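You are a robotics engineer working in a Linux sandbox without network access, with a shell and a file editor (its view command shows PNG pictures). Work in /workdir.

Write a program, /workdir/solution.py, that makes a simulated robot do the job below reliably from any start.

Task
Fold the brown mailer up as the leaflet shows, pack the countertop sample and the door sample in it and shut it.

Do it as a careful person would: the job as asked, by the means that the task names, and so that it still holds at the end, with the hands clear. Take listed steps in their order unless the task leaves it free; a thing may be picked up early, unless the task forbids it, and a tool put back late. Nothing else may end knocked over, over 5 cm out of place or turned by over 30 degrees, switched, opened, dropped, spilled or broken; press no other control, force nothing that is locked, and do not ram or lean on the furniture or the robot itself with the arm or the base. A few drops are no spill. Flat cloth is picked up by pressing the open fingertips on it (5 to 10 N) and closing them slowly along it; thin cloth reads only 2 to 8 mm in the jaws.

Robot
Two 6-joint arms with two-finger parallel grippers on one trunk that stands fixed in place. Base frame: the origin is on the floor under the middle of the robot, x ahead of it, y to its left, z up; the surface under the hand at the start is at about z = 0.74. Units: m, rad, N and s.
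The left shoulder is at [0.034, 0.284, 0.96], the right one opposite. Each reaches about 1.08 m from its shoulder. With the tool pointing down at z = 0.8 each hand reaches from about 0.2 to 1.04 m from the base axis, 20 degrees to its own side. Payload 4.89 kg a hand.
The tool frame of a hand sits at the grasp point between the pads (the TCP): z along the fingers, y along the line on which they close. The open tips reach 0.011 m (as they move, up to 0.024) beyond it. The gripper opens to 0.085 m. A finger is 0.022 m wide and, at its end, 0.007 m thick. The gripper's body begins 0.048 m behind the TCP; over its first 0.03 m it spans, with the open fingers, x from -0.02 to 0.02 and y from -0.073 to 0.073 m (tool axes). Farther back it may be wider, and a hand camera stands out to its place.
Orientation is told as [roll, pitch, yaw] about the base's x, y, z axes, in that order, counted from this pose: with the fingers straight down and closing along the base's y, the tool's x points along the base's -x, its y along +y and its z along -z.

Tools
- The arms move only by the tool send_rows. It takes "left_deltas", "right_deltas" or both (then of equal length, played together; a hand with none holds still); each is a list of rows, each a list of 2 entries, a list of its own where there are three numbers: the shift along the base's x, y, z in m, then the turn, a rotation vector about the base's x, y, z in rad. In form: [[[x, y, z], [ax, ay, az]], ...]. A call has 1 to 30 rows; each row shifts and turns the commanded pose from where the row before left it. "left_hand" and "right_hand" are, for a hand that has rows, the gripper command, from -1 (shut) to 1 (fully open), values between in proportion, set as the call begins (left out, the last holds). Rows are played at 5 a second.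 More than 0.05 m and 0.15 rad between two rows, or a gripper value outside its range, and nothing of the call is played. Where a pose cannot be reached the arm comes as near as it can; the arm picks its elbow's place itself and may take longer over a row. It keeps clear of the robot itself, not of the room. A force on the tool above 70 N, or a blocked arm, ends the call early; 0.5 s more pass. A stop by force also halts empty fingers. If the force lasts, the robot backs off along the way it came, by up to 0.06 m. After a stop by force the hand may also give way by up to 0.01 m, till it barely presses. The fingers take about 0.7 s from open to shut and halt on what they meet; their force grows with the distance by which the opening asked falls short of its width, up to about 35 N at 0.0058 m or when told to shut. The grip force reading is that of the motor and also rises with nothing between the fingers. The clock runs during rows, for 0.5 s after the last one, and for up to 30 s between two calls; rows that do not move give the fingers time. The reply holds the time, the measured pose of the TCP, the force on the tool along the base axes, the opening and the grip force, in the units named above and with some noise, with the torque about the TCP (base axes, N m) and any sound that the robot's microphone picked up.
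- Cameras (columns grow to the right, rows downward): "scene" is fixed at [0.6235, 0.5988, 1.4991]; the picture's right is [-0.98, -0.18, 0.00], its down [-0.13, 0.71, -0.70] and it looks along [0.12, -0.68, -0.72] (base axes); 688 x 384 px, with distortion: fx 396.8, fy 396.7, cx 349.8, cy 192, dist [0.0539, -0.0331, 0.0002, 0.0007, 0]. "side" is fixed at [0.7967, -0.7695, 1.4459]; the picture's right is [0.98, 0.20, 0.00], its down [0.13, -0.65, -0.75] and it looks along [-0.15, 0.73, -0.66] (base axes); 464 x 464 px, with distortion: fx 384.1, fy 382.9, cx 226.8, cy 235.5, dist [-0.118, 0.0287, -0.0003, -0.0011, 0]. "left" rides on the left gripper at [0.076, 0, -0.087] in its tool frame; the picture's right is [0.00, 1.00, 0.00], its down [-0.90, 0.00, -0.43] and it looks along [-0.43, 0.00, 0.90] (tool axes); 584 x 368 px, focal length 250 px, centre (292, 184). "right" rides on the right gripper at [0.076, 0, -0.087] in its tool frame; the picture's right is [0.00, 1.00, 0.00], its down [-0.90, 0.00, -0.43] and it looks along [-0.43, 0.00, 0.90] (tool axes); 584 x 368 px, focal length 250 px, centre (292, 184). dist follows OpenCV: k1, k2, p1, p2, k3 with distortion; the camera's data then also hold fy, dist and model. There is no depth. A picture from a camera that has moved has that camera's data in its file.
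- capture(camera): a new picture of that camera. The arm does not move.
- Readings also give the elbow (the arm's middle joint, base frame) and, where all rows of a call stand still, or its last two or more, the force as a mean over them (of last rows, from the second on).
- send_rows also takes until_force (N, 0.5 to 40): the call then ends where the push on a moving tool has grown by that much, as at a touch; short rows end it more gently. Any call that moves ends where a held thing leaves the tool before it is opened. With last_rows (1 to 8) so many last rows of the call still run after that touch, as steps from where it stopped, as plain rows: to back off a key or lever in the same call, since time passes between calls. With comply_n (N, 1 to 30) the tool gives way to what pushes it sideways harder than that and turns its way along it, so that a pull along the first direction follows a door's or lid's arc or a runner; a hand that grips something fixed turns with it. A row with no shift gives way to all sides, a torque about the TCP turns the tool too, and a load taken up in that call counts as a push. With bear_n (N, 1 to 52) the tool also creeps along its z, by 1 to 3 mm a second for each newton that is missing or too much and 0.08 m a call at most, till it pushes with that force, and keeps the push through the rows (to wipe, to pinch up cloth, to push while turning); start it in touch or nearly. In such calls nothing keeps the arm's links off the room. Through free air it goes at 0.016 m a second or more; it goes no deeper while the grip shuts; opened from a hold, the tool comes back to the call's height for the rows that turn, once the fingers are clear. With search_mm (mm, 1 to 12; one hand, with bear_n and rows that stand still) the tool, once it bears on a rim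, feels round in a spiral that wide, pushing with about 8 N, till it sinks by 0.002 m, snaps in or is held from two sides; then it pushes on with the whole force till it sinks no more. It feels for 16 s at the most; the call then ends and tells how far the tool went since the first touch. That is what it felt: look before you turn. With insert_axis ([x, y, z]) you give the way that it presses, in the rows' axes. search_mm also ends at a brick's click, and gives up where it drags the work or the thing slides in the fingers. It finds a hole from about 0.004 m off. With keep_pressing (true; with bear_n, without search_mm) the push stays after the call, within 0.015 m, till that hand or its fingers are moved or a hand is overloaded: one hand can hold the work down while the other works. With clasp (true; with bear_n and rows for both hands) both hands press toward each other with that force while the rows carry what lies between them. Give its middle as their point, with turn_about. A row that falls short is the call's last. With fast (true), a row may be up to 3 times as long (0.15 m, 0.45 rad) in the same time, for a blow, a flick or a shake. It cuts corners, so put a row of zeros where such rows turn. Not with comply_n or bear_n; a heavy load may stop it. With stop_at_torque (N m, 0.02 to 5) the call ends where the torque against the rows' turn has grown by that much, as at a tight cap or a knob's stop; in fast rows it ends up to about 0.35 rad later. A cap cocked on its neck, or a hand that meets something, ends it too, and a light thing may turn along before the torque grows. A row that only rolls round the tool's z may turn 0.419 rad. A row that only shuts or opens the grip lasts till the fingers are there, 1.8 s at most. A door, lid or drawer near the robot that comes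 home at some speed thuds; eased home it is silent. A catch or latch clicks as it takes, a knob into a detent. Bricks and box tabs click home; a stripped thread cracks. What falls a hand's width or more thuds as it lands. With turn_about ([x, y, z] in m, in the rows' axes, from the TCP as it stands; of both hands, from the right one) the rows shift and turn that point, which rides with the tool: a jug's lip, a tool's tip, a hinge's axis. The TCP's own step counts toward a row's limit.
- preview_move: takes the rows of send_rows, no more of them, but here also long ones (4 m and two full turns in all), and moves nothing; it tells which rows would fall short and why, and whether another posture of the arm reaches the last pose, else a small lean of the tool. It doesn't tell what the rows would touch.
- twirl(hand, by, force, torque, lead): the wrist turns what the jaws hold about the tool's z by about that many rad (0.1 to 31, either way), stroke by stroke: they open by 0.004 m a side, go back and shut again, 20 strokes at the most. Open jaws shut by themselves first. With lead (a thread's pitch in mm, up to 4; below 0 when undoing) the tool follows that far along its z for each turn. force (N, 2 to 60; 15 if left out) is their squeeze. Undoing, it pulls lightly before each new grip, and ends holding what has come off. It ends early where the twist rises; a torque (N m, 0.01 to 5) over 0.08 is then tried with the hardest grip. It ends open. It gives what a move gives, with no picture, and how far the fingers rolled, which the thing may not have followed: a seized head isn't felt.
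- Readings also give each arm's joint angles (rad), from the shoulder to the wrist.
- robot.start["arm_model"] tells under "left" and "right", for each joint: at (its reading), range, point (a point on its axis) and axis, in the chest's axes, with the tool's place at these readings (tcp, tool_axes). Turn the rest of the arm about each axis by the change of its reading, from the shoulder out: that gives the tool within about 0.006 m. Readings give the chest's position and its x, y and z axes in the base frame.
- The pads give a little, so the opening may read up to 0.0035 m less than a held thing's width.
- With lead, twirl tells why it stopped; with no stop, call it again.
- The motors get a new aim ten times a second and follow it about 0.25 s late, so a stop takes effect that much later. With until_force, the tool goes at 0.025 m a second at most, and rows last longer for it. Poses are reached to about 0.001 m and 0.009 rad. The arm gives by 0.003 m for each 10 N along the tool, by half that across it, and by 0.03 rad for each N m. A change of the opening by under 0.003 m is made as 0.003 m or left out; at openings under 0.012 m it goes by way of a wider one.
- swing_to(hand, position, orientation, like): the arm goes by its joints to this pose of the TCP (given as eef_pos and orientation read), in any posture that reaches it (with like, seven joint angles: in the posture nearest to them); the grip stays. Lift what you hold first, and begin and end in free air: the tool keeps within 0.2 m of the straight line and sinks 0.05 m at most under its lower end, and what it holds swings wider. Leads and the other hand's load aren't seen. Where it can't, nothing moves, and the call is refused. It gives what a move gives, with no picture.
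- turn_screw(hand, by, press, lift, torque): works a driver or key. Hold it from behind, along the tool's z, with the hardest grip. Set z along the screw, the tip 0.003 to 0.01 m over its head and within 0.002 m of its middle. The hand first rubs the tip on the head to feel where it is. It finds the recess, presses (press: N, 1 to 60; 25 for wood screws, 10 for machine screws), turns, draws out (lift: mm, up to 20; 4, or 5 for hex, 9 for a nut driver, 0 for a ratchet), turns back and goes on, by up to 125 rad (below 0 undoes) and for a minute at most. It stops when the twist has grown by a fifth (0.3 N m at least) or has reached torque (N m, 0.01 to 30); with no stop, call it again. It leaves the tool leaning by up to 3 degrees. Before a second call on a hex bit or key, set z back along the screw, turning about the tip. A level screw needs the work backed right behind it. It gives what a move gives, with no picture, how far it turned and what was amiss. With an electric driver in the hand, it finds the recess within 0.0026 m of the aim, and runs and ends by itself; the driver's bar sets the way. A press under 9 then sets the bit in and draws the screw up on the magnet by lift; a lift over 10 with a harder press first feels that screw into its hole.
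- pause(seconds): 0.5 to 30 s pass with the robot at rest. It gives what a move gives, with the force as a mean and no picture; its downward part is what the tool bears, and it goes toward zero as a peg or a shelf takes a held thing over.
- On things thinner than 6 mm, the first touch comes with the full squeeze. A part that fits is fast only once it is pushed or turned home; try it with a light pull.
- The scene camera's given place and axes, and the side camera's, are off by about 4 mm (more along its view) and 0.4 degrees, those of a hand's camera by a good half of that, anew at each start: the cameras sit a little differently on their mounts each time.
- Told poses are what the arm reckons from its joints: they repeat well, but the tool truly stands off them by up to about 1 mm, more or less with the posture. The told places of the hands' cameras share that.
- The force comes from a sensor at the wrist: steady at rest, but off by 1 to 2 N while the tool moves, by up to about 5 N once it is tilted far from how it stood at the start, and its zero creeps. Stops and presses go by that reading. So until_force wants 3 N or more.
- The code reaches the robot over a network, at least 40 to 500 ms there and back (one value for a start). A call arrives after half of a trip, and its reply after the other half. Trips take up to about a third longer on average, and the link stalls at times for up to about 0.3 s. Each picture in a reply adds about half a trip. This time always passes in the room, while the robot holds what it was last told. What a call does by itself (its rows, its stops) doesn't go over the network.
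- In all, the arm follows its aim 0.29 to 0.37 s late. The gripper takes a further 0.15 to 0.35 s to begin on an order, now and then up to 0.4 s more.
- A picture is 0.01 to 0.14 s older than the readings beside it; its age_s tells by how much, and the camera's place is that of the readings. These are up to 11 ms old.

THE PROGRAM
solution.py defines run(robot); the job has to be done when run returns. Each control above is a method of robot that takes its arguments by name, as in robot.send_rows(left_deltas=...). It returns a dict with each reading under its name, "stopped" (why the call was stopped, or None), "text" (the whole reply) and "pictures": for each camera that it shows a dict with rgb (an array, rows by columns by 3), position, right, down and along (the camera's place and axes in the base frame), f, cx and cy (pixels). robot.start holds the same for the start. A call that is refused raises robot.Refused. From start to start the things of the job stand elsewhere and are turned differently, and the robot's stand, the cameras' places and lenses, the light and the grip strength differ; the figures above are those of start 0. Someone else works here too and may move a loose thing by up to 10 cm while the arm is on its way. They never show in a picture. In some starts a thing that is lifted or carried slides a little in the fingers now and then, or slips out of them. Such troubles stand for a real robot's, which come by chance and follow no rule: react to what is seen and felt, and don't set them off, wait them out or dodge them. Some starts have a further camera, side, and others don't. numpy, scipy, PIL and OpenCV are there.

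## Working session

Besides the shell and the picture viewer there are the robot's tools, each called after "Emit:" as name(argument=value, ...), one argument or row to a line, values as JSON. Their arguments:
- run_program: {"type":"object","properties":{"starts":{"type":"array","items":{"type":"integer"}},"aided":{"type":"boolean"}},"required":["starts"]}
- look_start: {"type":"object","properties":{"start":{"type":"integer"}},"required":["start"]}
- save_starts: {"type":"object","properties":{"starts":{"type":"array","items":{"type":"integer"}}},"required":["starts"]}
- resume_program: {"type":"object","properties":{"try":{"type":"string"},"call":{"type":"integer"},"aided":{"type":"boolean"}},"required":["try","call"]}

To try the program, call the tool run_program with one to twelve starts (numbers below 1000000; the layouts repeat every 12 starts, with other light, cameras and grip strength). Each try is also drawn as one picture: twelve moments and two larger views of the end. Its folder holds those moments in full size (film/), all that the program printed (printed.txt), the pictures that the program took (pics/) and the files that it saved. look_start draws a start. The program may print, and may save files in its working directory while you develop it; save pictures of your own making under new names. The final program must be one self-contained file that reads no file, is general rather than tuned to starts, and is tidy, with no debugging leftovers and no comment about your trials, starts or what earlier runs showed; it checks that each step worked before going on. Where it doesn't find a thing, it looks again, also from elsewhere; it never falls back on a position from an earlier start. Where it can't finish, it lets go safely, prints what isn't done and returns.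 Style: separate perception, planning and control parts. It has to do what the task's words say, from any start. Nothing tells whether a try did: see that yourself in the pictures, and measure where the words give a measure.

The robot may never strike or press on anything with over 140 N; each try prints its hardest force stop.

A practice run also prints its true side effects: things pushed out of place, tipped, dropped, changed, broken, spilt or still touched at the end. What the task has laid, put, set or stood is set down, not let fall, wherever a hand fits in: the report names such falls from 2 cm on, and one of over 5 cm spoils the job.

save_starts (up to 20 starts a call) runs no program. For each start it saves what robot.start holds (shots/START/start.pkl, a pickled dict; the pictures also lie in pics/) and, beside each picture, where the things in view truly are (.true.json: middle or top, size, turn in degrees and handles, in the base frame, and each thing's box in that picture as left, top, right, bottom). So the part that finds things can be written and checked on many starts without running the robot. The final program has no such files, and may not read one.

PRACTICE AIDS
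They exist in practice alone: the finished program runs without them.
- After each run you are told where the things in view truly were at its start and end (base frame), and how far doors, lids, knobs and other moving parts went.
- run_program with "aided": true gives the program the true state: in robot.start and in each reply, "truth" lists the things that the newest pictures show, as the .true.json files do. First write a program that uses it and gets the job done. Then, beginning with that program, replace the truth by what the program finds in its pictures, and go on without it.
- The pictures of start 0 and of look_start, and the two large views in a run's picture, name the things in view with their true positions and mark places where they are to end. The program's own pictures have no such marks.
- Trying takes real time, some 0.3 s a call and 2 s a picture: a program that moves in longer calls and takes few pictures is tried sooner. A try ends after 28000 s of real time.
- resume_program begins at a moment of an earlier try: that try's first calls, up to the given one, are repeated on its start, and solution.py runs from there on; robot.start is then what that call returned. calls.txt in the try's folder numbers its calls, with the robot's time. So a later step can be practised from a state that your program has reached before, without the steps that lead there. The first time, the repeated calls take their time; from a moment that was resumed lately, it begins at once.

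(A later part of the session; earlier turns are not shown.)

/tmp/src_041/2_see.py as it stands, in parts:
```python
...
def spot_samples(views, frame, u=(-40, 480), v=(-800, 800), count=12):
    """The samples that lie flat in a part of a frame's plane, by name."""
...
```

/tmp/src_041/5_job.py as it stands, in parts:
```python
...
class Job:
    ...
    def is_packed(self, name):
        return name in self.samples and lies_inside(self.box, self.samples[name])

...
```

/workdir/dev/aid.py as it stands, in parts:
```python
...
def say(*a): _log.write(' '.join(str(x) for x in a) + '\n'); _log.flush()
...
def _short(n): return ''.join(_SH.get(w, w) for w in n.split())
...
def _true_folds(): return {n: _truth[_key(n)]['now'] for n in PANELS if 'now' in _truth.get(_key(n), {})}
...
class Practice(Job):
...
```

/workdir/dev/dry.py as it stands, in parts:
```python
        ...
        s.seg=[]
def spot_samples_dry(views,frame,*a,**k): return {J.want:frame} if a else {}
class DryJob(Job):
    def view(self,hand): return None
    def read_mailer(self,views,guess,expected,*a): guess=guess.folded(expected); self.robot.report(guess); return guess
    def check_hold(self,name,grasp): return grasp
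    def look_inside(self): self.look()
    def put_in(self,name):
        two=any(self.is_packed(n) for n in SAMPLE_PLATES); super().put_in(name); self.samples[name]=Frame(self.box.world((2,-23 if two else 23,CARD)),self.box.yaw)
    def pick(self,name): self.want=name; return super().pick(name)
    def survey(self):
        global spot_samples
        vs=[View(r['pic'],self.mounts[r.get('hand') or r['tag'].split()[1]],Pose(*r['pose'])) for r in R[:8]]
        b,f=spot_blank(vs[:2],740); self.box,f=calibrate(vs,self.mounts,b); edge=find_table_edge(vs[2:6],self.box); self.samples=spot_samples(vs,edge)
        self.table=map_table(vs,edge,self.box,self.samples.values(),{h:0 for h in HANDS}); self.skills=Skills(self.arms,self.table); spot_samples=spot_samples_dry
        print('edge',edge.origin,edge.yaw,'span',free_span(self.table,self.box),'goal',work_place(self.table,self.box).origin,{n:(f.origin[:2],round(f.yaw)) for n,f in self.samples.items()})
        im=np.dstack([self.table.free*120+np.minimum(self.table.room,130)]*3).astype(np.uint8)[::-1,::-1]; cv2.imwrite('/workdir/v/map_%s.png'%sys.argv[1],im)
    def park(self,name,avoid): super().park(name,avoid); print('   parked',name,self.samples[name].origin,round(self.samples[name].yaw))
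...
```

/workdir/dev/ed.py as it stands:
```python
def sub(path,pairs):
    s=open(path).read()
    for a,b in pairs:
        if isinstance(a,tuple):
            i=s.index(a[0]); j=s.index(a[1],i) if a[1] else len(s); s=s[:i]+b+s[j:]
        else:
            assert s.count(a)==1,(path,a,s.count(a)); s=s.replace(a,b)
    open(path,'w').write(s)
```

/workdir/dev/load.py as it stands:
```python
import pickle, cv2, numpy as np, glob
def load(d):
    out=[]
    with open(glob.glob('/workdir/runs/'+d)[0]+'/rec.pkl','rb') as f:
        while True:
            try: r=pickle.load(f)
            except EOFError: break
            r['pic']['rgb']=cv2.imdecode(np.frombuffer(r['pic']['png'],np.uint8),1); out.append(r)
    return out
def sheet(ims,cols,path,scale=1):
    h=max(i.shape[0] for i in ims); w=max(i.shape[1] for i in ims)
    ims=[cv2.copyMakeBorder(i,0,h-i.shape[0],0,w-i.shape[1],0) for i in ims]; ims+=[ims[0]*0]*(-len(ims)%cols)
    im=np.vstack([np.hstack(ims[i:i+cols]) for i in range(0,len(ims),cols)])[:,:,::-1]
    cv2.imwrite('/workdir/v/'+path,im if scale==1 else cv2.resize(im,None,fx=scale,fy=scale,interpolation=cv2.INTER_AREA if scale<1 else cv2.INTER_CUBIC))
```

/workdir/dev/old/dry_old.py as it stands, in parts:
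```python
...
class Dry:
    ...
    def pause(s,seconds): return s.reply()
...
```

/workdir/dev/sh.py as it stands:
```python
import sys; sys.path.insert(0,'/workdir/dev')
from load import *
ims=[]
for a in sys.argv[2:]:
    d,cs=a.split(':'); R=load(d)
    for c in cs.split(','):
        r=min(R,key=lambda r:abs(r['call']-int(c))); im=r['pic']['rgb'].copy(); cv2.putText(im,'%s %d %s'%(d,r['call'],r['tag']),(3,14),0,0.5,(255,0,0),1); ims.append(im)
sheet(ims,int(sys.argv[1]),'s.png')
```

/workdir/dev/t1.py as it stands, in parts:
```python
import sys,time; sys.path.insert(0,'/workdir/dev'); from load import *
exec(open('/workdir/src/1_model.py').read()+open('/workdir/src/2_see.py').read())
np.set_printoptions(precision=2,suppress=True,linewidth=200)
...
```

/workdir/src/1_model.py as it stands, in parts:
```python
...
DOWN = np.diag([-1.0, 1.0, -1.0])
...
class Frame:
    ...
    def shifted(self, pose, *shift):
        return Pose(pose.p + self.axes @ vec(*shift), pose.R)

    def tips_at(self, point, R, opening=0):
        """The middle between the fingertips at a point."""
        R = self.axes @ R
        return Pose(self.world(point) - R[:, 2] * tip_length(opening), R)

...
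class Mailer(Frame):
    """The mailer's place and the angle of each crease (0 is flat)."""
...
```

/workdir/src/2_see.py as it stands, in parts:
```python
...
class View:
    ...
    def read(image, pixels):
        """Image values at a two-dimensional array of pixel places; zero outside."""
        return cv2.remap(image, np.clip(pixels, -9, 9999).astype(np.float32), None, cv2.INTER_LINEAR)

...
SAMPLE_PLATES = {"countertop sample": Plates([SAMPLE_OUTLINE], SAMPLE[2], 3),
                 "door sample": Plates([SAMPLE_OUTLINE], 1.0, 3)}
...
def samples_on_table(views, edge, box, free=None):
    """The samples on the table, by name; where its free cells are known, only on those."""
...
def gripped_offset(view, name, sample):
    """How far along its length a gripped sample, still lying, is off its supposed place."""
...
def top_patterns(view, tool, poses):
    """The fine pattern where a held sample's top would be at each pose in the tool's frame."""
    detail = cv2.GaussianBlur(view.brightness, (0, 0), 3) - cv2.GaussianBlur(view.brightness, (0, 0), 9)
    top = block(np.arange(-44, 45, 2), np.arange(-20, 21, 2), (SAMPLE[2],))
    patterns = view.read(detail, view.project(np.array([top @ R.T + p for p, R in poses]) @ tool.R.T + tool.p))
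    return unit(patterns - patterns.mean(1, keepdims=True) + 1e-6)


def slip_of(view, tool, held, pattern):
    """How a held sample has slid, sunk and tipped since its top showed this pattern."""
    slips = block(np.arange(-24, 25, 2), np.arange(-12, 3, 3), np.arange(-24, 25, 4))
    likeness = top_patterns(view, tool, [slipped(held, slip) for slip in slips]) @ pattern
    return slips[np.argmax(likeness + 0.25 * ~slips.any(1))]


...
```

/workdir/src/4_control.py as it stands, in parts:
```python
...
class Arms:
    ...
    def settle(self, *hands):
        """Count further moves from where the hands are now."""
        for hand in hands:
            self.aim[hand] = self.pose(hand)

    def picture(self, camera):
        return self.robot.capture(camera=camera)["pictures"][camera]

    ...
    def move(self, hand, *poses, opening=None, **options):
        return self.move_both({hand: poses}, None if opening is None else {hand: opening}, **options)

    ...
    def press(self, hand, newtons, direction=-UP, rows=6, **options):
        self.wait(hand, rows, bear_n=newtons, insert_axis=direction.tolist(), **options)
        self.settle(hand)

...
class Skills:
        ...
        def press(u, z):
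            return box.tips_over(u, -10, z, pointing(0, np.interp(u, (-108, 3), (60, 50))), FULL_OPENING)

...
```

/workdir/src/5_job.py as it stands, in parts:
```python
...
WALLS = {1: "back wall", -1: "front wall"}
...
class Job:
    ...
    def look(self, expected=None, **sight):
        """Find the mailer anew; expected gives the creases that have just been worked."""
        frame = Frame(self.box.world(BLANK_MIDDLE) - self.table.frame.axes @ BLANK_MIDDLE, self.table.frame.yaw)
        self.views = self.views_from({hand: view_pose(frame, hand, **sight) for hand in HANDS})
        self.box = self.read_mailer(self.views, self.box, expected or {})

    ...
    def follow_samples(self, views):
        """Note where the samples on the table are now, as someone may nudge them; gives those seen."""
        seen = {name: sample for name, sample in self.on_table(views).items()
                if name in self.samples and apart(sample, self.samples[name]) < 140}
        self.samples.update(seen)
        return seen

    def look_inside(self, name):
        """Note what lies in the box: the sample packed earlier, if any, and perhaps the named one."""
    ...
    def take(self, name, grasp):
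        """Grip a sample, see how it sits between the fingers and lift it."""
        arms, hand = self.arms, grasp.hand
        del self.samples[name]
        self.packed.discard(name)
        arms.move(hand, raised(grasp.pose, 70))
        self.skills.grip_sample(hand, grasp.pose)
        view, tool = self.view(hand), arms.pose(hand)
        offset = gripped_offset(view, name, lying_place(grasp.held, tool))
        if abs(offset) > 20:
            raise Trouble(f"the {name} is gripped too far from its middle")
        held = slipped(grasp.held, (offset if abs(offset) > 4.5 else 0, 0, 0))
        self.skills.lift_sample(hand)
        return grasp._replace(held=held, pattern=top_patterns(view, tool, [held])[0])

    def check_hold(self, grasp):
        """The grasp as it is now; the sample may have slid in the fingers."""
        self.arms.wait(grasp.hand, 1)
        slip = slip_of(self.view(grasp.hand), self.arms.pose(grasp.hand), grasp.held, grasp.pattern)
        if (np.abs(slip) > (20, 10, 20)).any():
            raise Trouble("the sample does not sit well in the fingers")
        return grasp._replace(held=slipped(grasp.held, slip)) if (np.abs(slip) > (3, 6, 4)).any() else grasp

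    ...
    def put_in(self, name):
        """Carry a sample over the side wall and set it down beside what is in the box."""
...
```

```bash
cd /workdir; sed -i 's/offset if abs(offset) > 4.5 else 0/offset if abs(offset) > 8 else 0/; s/if abs(offset) > 20:/if abs(offset) > 22:/' src/5_job.py; python3 - <<'E'
exec(open('/workdir/dev/ed.py').read())
sub('/workdir/dev/dry.py',[
(('def spot_samples_dry','class DryJob'),'def gripped_offset(*a): return 0\ndef top_patterns(*a): return [0]\n'),
('    def check_hold(self,name,grasp): return grasp\n    def look_inside(self): self.look()\n','    def check_hold(self,grasp): return grasp\n    def look_inside(self,name): self.look()\n    def follow_samples(self,views): return self.samples\n'),
('two=any(self.is_packed(n) for n in SAMPLE_PLATES); super().put_in(name);','two=bool(self.packed); super().put_in(name); self.packed.add(name);'),
('        global spot_samples\n',''),('self.samples=spot_samples(vs,edge)','self.samples=samples_on_table(vs,edge,self.box)'),('; spot_samples=spot_samples_dry',''),
])
E
python3 dev/dry.py 036_start2 | tail -8; python3 dev/sh.py 3 041_start49:311,315,318; grep -E "^(31[0-9]) " runs/041_start49/log.txt | cut -c1-150
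```

```text
crease_wall       31s arms  176 grip-grip   own  118 body  191 table    7 ik 0.000 dq 0.20 el 129  r:Riw=1#66
fold_ear          19s arms   37 grip-grip   own   97 body   80 table   26 ik 0.000 dq 0.22 el 151  l:Bw=3#113 l:Llidwg=0#112
put_in            15s arms  122 lgrip-w2    own   95 body  158 table   45 ik 0.000 dq 0.17 el 120  r:Lwt=5#200 r:Liw=4#200 r:door=22#196 r:coun=0#199
put_in            13s arms  168 lgrip-w2    own   96 body  165 table   45 ik 0.000 dq 0.06 el 110  r:Rwt=5#221 r:Riw=4#221 r:coun=12#221 r:door=0#220
tuck_flap         23s arms   47 grip-grip   own   73 body   89 table   32 ik 0.000 dq 0.27 el 142  l:Bw=0#252 l:door=18#252
Stopped: could not shut the lid.
Not done: shut the lid.
calls 287 robot time 560 cpu 9
310 573s check_hold: r [266 -315 31] F[-2 1 1] o50 |
312 574s lift_sample: r [265 -315 44] F[-1 0 -1] o50 | door@[924 -31 763 75 0]
313 578s put_in: r [-16 -216 62] F[-2 0 0] o50 | door@[645 67 782 0 0]
314 579s check_hold: r [-16 -216 62] F[-1 0 0] o50 |
316 583s put_in: r [-2 -23 111] F[-1 1 -1] o50 | door@[661 260 830 0 0]
317 584s check_hold: r [-1 -23 111] F[-1 1 0] o50 |
319 585s put_in: r [-2 -23 104] F[-1 0 0] o50 | door@[660 260 824 0 0]
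```

View /workdir/v/s.png

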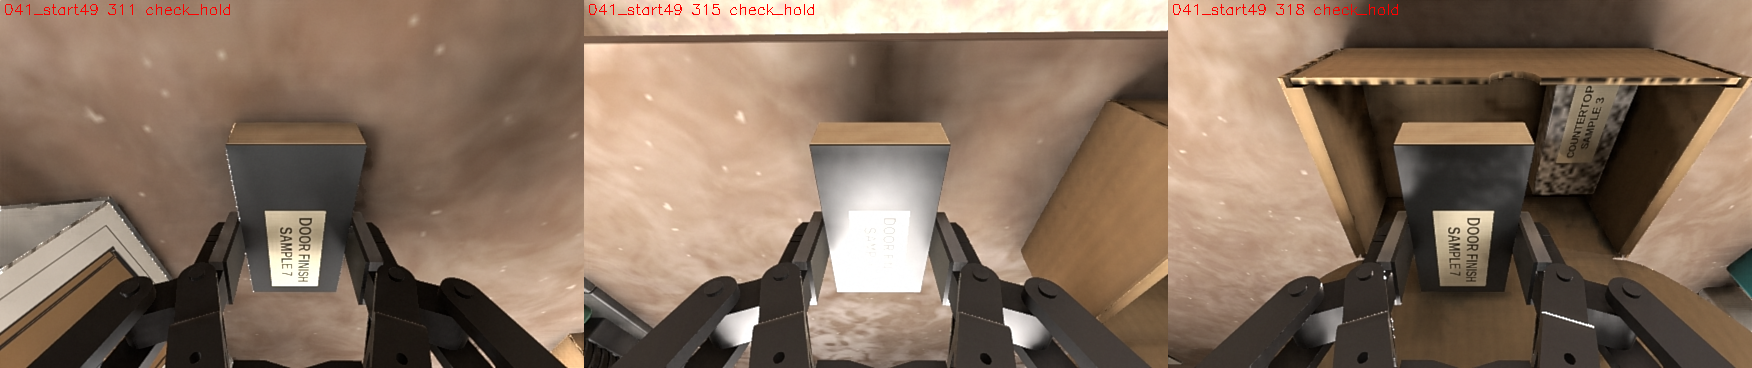

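```bash
cd /workdir; python3 - <<'E'
exec(open('/workdir/dev/ed.py').read())
sub('/workdir/src/2_see.py',[('''    return slips[np.argmax(likeness + 0.25 * ~slips.any(1))]
''','''    # Glare may wipe the pattern out, so only a clearly better match counts as a slip.
    clear = likeness.max() > max(0.6, likeness[~slips.any(1)][0] + 0.25)
    return slips[likeness.argmax()] if clear else np.zeros(3)
''')])
E
cat > dev/x1.py <<'E'
def raw(): 
    f=_true_folds(); return ' '.join('%s=%.1f'%(_short(n),f[n]) for n in f if n.startswith('left') and 'wing' not in n or n in WALLS.values())
def run(robot):
    J=Practice(robot); a=J.arms; J.robot.pause(seconds=0.5); a.picture('right'); box=Mailer((546.5,-27.3,740),0); J.box=box
    def over(u,v,z): return box.tips_at((u,v,z),DOWN)
    a.move('left',over(5,92,72),step=8); say(raw())
    for n in (25,35,45):
        a.press('left',n,rows=8); say(n,raw())
        if a.clicks: return
    a.press('left',20,rows=6)
    for dv in(-2,-2,6,2):
        a.move('left',*[box.shifted(a.aim['left'],0,dv,0)]*3,bear_n=20,insert_axis=[0,0,-1]); a.settle('left'); say(dv,raw())
        if a.clicks: return
E
./mk from=041_start59:5 extra=dev/x1.py
```

```text
resume at call 184
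```

Emit:
resume_program(
  try="041_start59",
  call=221,
  aided=true,
)

```text
start 59: the program ran to its end; ended at 403 s after 11 calls; force stops 0; side effects: sample box left roll is still touched; picture: runs/042_start59/film.png
truly, at the start (base frame, m): brown mailer middle [0.634, 0.04, 0.741], turned -104.0 degrees; countertop sample middle [0.724, -0.299, 0.749], turned -53.0 degrees; brown mailer inside top [0.637, 0.04, 0.743], turned -104.0 degrees; door sample middle [0.805, -0.187, 0.749], turned 177.0 degrees; filter bowl middle [0.69, -0.6, 0.846], turned -90.0 degrees; brown mailer left inner wall middle [0.683, 0.237, 0.741], turned to 0.0 degrees (shut 90.0, open 0.0); teal insert cup middle [0.682, 0.41, 0.773], turned -84.0 degrees; white insert cup middle [0.595, 0.41, 0.773], turned -92.0 degrees; brown mailer left wall top middle [0.674, 0.202, 0.741], turned to 0.0 degrees (shut 90.0, open 0.0); brown mailer left outer wall middle [0.666, 0.168, 0.741], turned to 0.0 degrees (shut 90.0, open 0.0); brown mailer left front ear middle [0.574, 0.182, 0.741], turned to -0.0 degrees (shut 90.0, open 0.0); teal insert cup middle [0.769, 0.41, 0.773], turned -96.0 degrees; brown mailer left back ear middle [0.753, 0.137, 0.741], turned to 0.0 degrees (shut 90.0, open 0.0); walnut rest bar middle [0.725, 0.49, 0.757], turned 0.0 degrees; new seal middle [0.765, -0.725, 0.766], turned 180.0 degrees; white insert cup middle [0.856, 0.41, 0.773], turned -88.0 degrees
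truly, at the end (base frame, m): brown mailer middle [0.548, -0.028, 0.747], turned -90.0 degrees; countertop sample middle [0.722, -0.299, 0.749], turned 0.0 degrees; brown mailer inside top [0.552, -0.028, 0.748], turned -90.0 degrees; door sample middle [0.861, -0.279, 0.749], turned 179.0 degrees; brown mailer left wall top middle [0.548, 0.07, 0.808], turned to 69.8 degrees (shut 90.0, open 0.0); brown mailer left inner wall middle [0.548, 0.065, 0.777], turned to 108.6 degrees (shut 90.0, open 0.0); brown mailer left outer wall middle [0.548, 0.072, 0.774], turned to 89.8 degrees (shut 90.0, open 0.0); brown mailer left back ear middle [0.585, 0.068, 0.776], turned to 89.5 degrees (shut 90.0, open 0.0); brown mailer left front ear middle [0.511, 0.068, 0.775], turned to 89.6 degrees (shut 90.0, open 0.0); brown mailer left lid wing middle [0.623, 0.089, 0.865], turned to 1.3 degrees (shut 90.0, open 0.0); brown mailer right lid wing middle [0.624, -0.133, 0.877], turned to 0.0 degrees (shut 90.0, open 0.0); brown mailer lid middle [0.624, -0.022, 0.871], turned to 0.2 degrees (shut 90.0, open 0.0); brown mailer back wall middle [0.613, -0.027, 0.779], turned to 83.2 degrees (shut 90.0, open 0.0); brown mailer front wall middle [0.483, -0.027, 0.779], turned to 84.9 degrees (shut 90.0, open 0.0); brown mailer right front ear middle [0.511, -0.123, 0.785], turned to 85.7 degrees (shut 90.0, open 0.0); brown mailer right back ear middle [0.586, -0.123, 0.786], turned to 86.2 degrees (shut 90.0, open 0.0)
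truly, parts that move: brown mailer left inner wall turns from 90 (shut) to 0 (open) degrees: 0 at the start, 0 to 110.7 on the way, 108.6 at the end; brown mailer left wall top turns from 90 (shut) to 0 (open) degrees: 0 at the start, -0.9 to 74.3 on the way, 69.8 at the end; brown mailer left outer wall turns from 90 (shut) to 0 (open) degrees: 0 at the start, -0.1 to 90.7 on the way, 89.8 at the end; brown mailer left front ear turns from 90 (shut) to 0 (open) degrees: -0 at the start, -35.9 to 172 on the way, 89.6 at the end; brown mailer left back ear turns from 90 (shut) to 0 (open) degrees: 0 at the start, -39.5 to 166 on the way, 89.5 at the end; brown mailer right inner wall turns from 90 (shut) to 0 (open) degrees: 0 at the start, 0 to 0.8 on the way, 0.5 at the end; brown mailer right wall top turns from 90 (shut) to 0 (open) degrees: 0 at the start, -0.8 to 0.1 on the way, -0.5 at the end; brown mailer right outer wall turns from 90 (shut) to 0 (open) degrees: 0 at the start, 0 to 0.1 on the way, 0.1 at the end
```

```bash
cd /workdir; ls; wc -l src/*; cat mk
```

```text
dev
lg
mk
pics
runs
shots
solution.py
src
start0
v
  229 src/1_model.py
  528 src/2_see.py
  314 src/3_plan.py
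  552 src/4_control.py
  424 src/5_job.py
 2047 total
#!/usr/bin/env python3
"""mk final | mk [truth] [last=K] [from=TRY:STAGE] [extra=dev/file.py]"""
import sys,glob,pickle,zlib,base64
src=''.join(open(f).read() for f in sorted(glob.glob('/workdir/src/*.py')))
a=dict((x.split('=')+[''])[:2] for x in sys.argv[1:])
if 'final' not in a:
    state,first='',0
    if 'from' in a:
        t,k=a['from'].split(':'); f=open(glob.glob('/workdir/runs/'+t+'*')[0]+'/state.pkl','rb')
        while True:
            d=pickle.load(f)
            if d['stage']==int(k): break
        first=d['call']; state=base64.b64encode(zlib.compress(pickle.dumps(d))).decode(); print('resume at call',first)
    src+='\n\nUSE_TRUTH=%s; LAST_STAGE=%s; FIRST_CALL=%d; STATE=%r\n'%('truth' in a,a.get('last',99),first,state)+open('/workdir/dev/aid.py').read()
    if 'extra' in a: src+=open('/workdir/'+a['extra']).read()
compile(src,'solution.py','exec'); open('/workdir/solution.py','w').write(src)
```

```bash
cd /workdir; cat src/1_model.py
```

```text
"""Fold the brown mailer, pack the two samples in it and shut it.

Lengths are in mm, angles in degrees, forces in N.  The mailer's own frame has its origin
under the middle of the base panel, u toward the lid, v to the left and z up.

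Parts: shapes (geometry, mailer, gripper), perception, planning, control, the job.
"""
import copy
import itertools
from collections import namedtuple
from contextlib import suppress

import cv2
import numpy as np
from scipy import ndimage
from scipy.spatial.distance import cdist
from scipy.spatial.transform import Rotation


class Trouble(Exception):
    """A step that did not go as it should."""


# ======================================================================================
# Shapes
# ======================================================================================

HANDS = ("left", "right")
SIDE = {"left": 1, "right": -1}
OTHER = {"left": "right", "right": "left"}
Pose = namedtuple("Pose", "p R")


def vec(*numbers):
    return np.array(numbers, float)


def sin(angle):
    return np.sin(np.radians(angle))


def cos(angle):
    return np.cos(np.radians(angle))


def heading(direction):
    return float(np.degrees(np.arctan2(direction[1], direction[0])))


def wrap(angle, period=360):
    return (angle + period / 2) % period - period / 2


def unit(a):
    return a / np.linalg.norm(a, axis=-1, keepdims=True)


def rot(axis, angle):
    """Rotation matrix about a unit axis."""
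    x, y, z = axis
    cross = np.array([[0, -z, y], [z, 0, -x], [-y, x, 0]], float)
    return np.eye(3) + sin(angle) * cross + (1 - cos(angle)) * cross @ cross


def rx(angle):
    return rot((1, 0, 0), angle)


def ry(angle):
    return rot((0, 1, 0), angle)


def rz(angle):
    return rot((0, 0, 1), angle)


def turn_between(start, end):
    """Rotation vector (rad) from one orientation to another."""
    return Rotation.from_matrix(end @ start.T).as_rotvec()


DOWN = np.diag([-1.0, 1.0, -1.0])
UP = vec(0, 0, 1)
FINGER_WIDTH, FINGER_THICKNESS, FULL_OPENING = 22.0, 7.0, 85.0


def pointing(azimuth, dip, roll=0):
    """Tool orientation whose fingers point along an azimuth, dipped below the level."""
    return rz(azimuth) @ ry(dip - 90) @ DOWN @ rz(roll)


def tip_length(opening):
    """How far the fingertips reach beyond the TCP; they swing on an arc."""
    return np.sqrt(57.5 ** 2 - (opening / 2 - 5.5) ** 2) - 33


def tip_bulge(R, normal, opening):
    """How far the outermost fingertip corner stands from the tips' middle along a normal."""
    return (FINGER_WIDTH / 2 * abs(normal @ R[:, 0])
            + (opening / 2 + FINGER_THICKNESS) * abs(normal @ R[:, 1]))


def block(x, y, z):
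    return np.array(list(itertools.product(x, y, z)), float)


def gripper_parts(opening):
    """Corners of the fingers, their links and the palm, in tool axes."""
    y, tip = opening / 2, tip_length(opening)
    finger = np.vstack([block((-11, 11), (y, y + 7), (tip,)),
                        block((-11, 11), (y, y + 13), (tip - 12, tip - 38))])
    knuckle = block((-14, 14), (y + 1, y + 31), (tip - 39, tip - 57))
    link = np.vstack([block((-19, 19), (y + 2, y + 14), (tip - 44,)), block((-19, 19), (7, 20), (-80,))])
    half = [finger, knuckle, link]
    return half + [part * (1, -1, 1) for part in half] + [block((-15, 15), (-25, 25), (-80, -50))]


def backed_off(pose, distance):
    return Pose(pose.p - pose.R[:, 2] * distance, pose.R)


def raised(pose, height):
    return Pose(pose.p + UP * height, pose.R)


class Frame:
    """An upright frame on the table; it turns local fingertip places into tool poses."""

    def __init__(self, origin, yaw):
        self.origin, self.yaw = vec(*origin), float(yaw)
        self.axes = rz(yaw)

    def world(self, points):
        return np.asarray(points, float) @ self.axes.T + self.origin

    def local(self, points):
        return (np.asarray(points, float) - self.origin) @ self.axes

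    def shifted(self, pose, *shift):
        return Pose(pose.p + self.axes @ vec(*shift), pose.R)

    def tips_at(self, point, R, opening=0):
        """The middle between the fingertips at a point."""
        R = self.axes @ R
        return Pose(self.world(point) - R[:, 2] * tip_length(opening), R)

    def tips_over(self, u, v, z, R, opening=0):
        """The lowest fingertip corner at height z."""
        return self.tips_at((u, v, z + tip_bulge(R, UP, opening)), R, opening)

    def tips_against(self, point, normal, R):
        """Shut fingertips touching the card at a point; the normal faces the fingers."""
        return self.tips_at(point + normal * (CARD / 2 + tip_bulge(R, normal, 0)), R)


def apart(one, other):
    """Distance between two frames."""
    return np.linalg.norm(one.origin - other.origin)


CARD = 2.8
HALF_U, HALF_V, WALL, LID, FLAP = 61.5, 98.0, 65.5, 118.0, 58.5
SAMPLE = vec(100, 50, 19)
Panel = namedtuple("Panel", "parent hinge axis outline")


def mailer_panels():
    """The flat blank: each panel with its parent, its crease and its outline."""
    def strip(u0, u1, v0, v1):
        return [(u0, v0), (u1, v0), (u1, v1), (u0, v1)]

    flap_side = [(245, 82), (285, 82), (298, 76.5), (303.8, 63)]
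    ear = [(63.5, 94), (124.2, 94), (122.3, 125), (109, 152), (67, 152), (63.5, 148)]
    wing = [(129.5, 86.5), (239, 86.5), (219.7, 142.4), (180, 142.4), (160, 131), (146.5, 119.5),
            (137.7, 109.4), (131.7, 99.6)]
    panels = {
        "base": (None, (0, 0), (0, 1), strip(-HALF_U, HALF_U, -HALF_V, HALF_V)),
        "front wall": ("base", (-HALF_U, 0), (0, 1), strip(-126, -HALF_U, -94, 94)),
        "back wall": ("base", (HALF_U, 0), (0, -1), strip(HALF_U, 127, -94, 94)),
        "lid": ("back wall", (127, 0), (0, -1), strip(127, 245, -86.5, 86.5)),
        "tuck flap": ("lid", (245, 0), (0, -1),
                      [(u, -v) for u, v in flap_side] + flap_side[::-1]),
    }
    for hand, side in SIDE.items():
        for name, parent, crease, outline in (
                ("back ear", "back wall", 94, ear),
                ("front ear", "front wall", 94, [(-u, v) for u, v in ear]),
                ("wing", "lid", 86.5, wing),
                ("outer wall", "base", HALF_V, strip(-62.5, 62.5, HALF_V, 162.5)),
                ("wall top", hand + " outer wall", 162.5, strip(-58.5, 58.5, 162.5, 170)),
                ("inner wall", hand + " wall top", 170,
                 [(-58.5, 170), (58.5, 170), (56.5, 233), (-56.5, 233)])):
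            panels[f"{hand} {name}"] = (parent, (0, side * crease), (side, 0),
                                        [(u, side * v) for u, v in outline])
    return {name: Panel(parent, vec(*hinge, CARD / 2), vec(*axis, 0), np.array(outline, float))
            for name, (parent, hinge, axis, outline) in panels.items()}


PANELS = mailer_panels()
BLANK_CORNERS = np.vstack([np.c_[p.outline, np.zeros(len(p.outline))] for p in PANELS.values()])


def panels_beyond(name):
    """The panels that hang on a panel, directly or through others."""
    children = [child for child, panel in PANELS.items() if panel.parent == name]
    return children + [farther for child in children for farther in panels_beyond(child)]


class Mailer(Frame):
    """The mailer's place and the angle of each crease (0 is flat)."""

    def __init__(self, origin, yaw, folds=None):
        super().__init__(origin, yaw)
        self.folds = {**{name: 0.0 for name in PANELS}, **(folds or {})}

    def folded(self, folds):
        return Mailer(self.origin, self.yaw, {**self.folds, **folds})

    def placements(self):
        """For each panel the rotation and shift that take its flat points into the room."""
        placed = {None: (self.axes, self.origin)}
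        for name, panel in PANELS.items():
            R, t = placed[panel.parent]
            fold = rot(panel.axis, self.folds[name])
            placed[name] = (R @ fold, t + R @ (panel.hinge - fold @ panel.hinge))
        del placed[None]
        return placed
```

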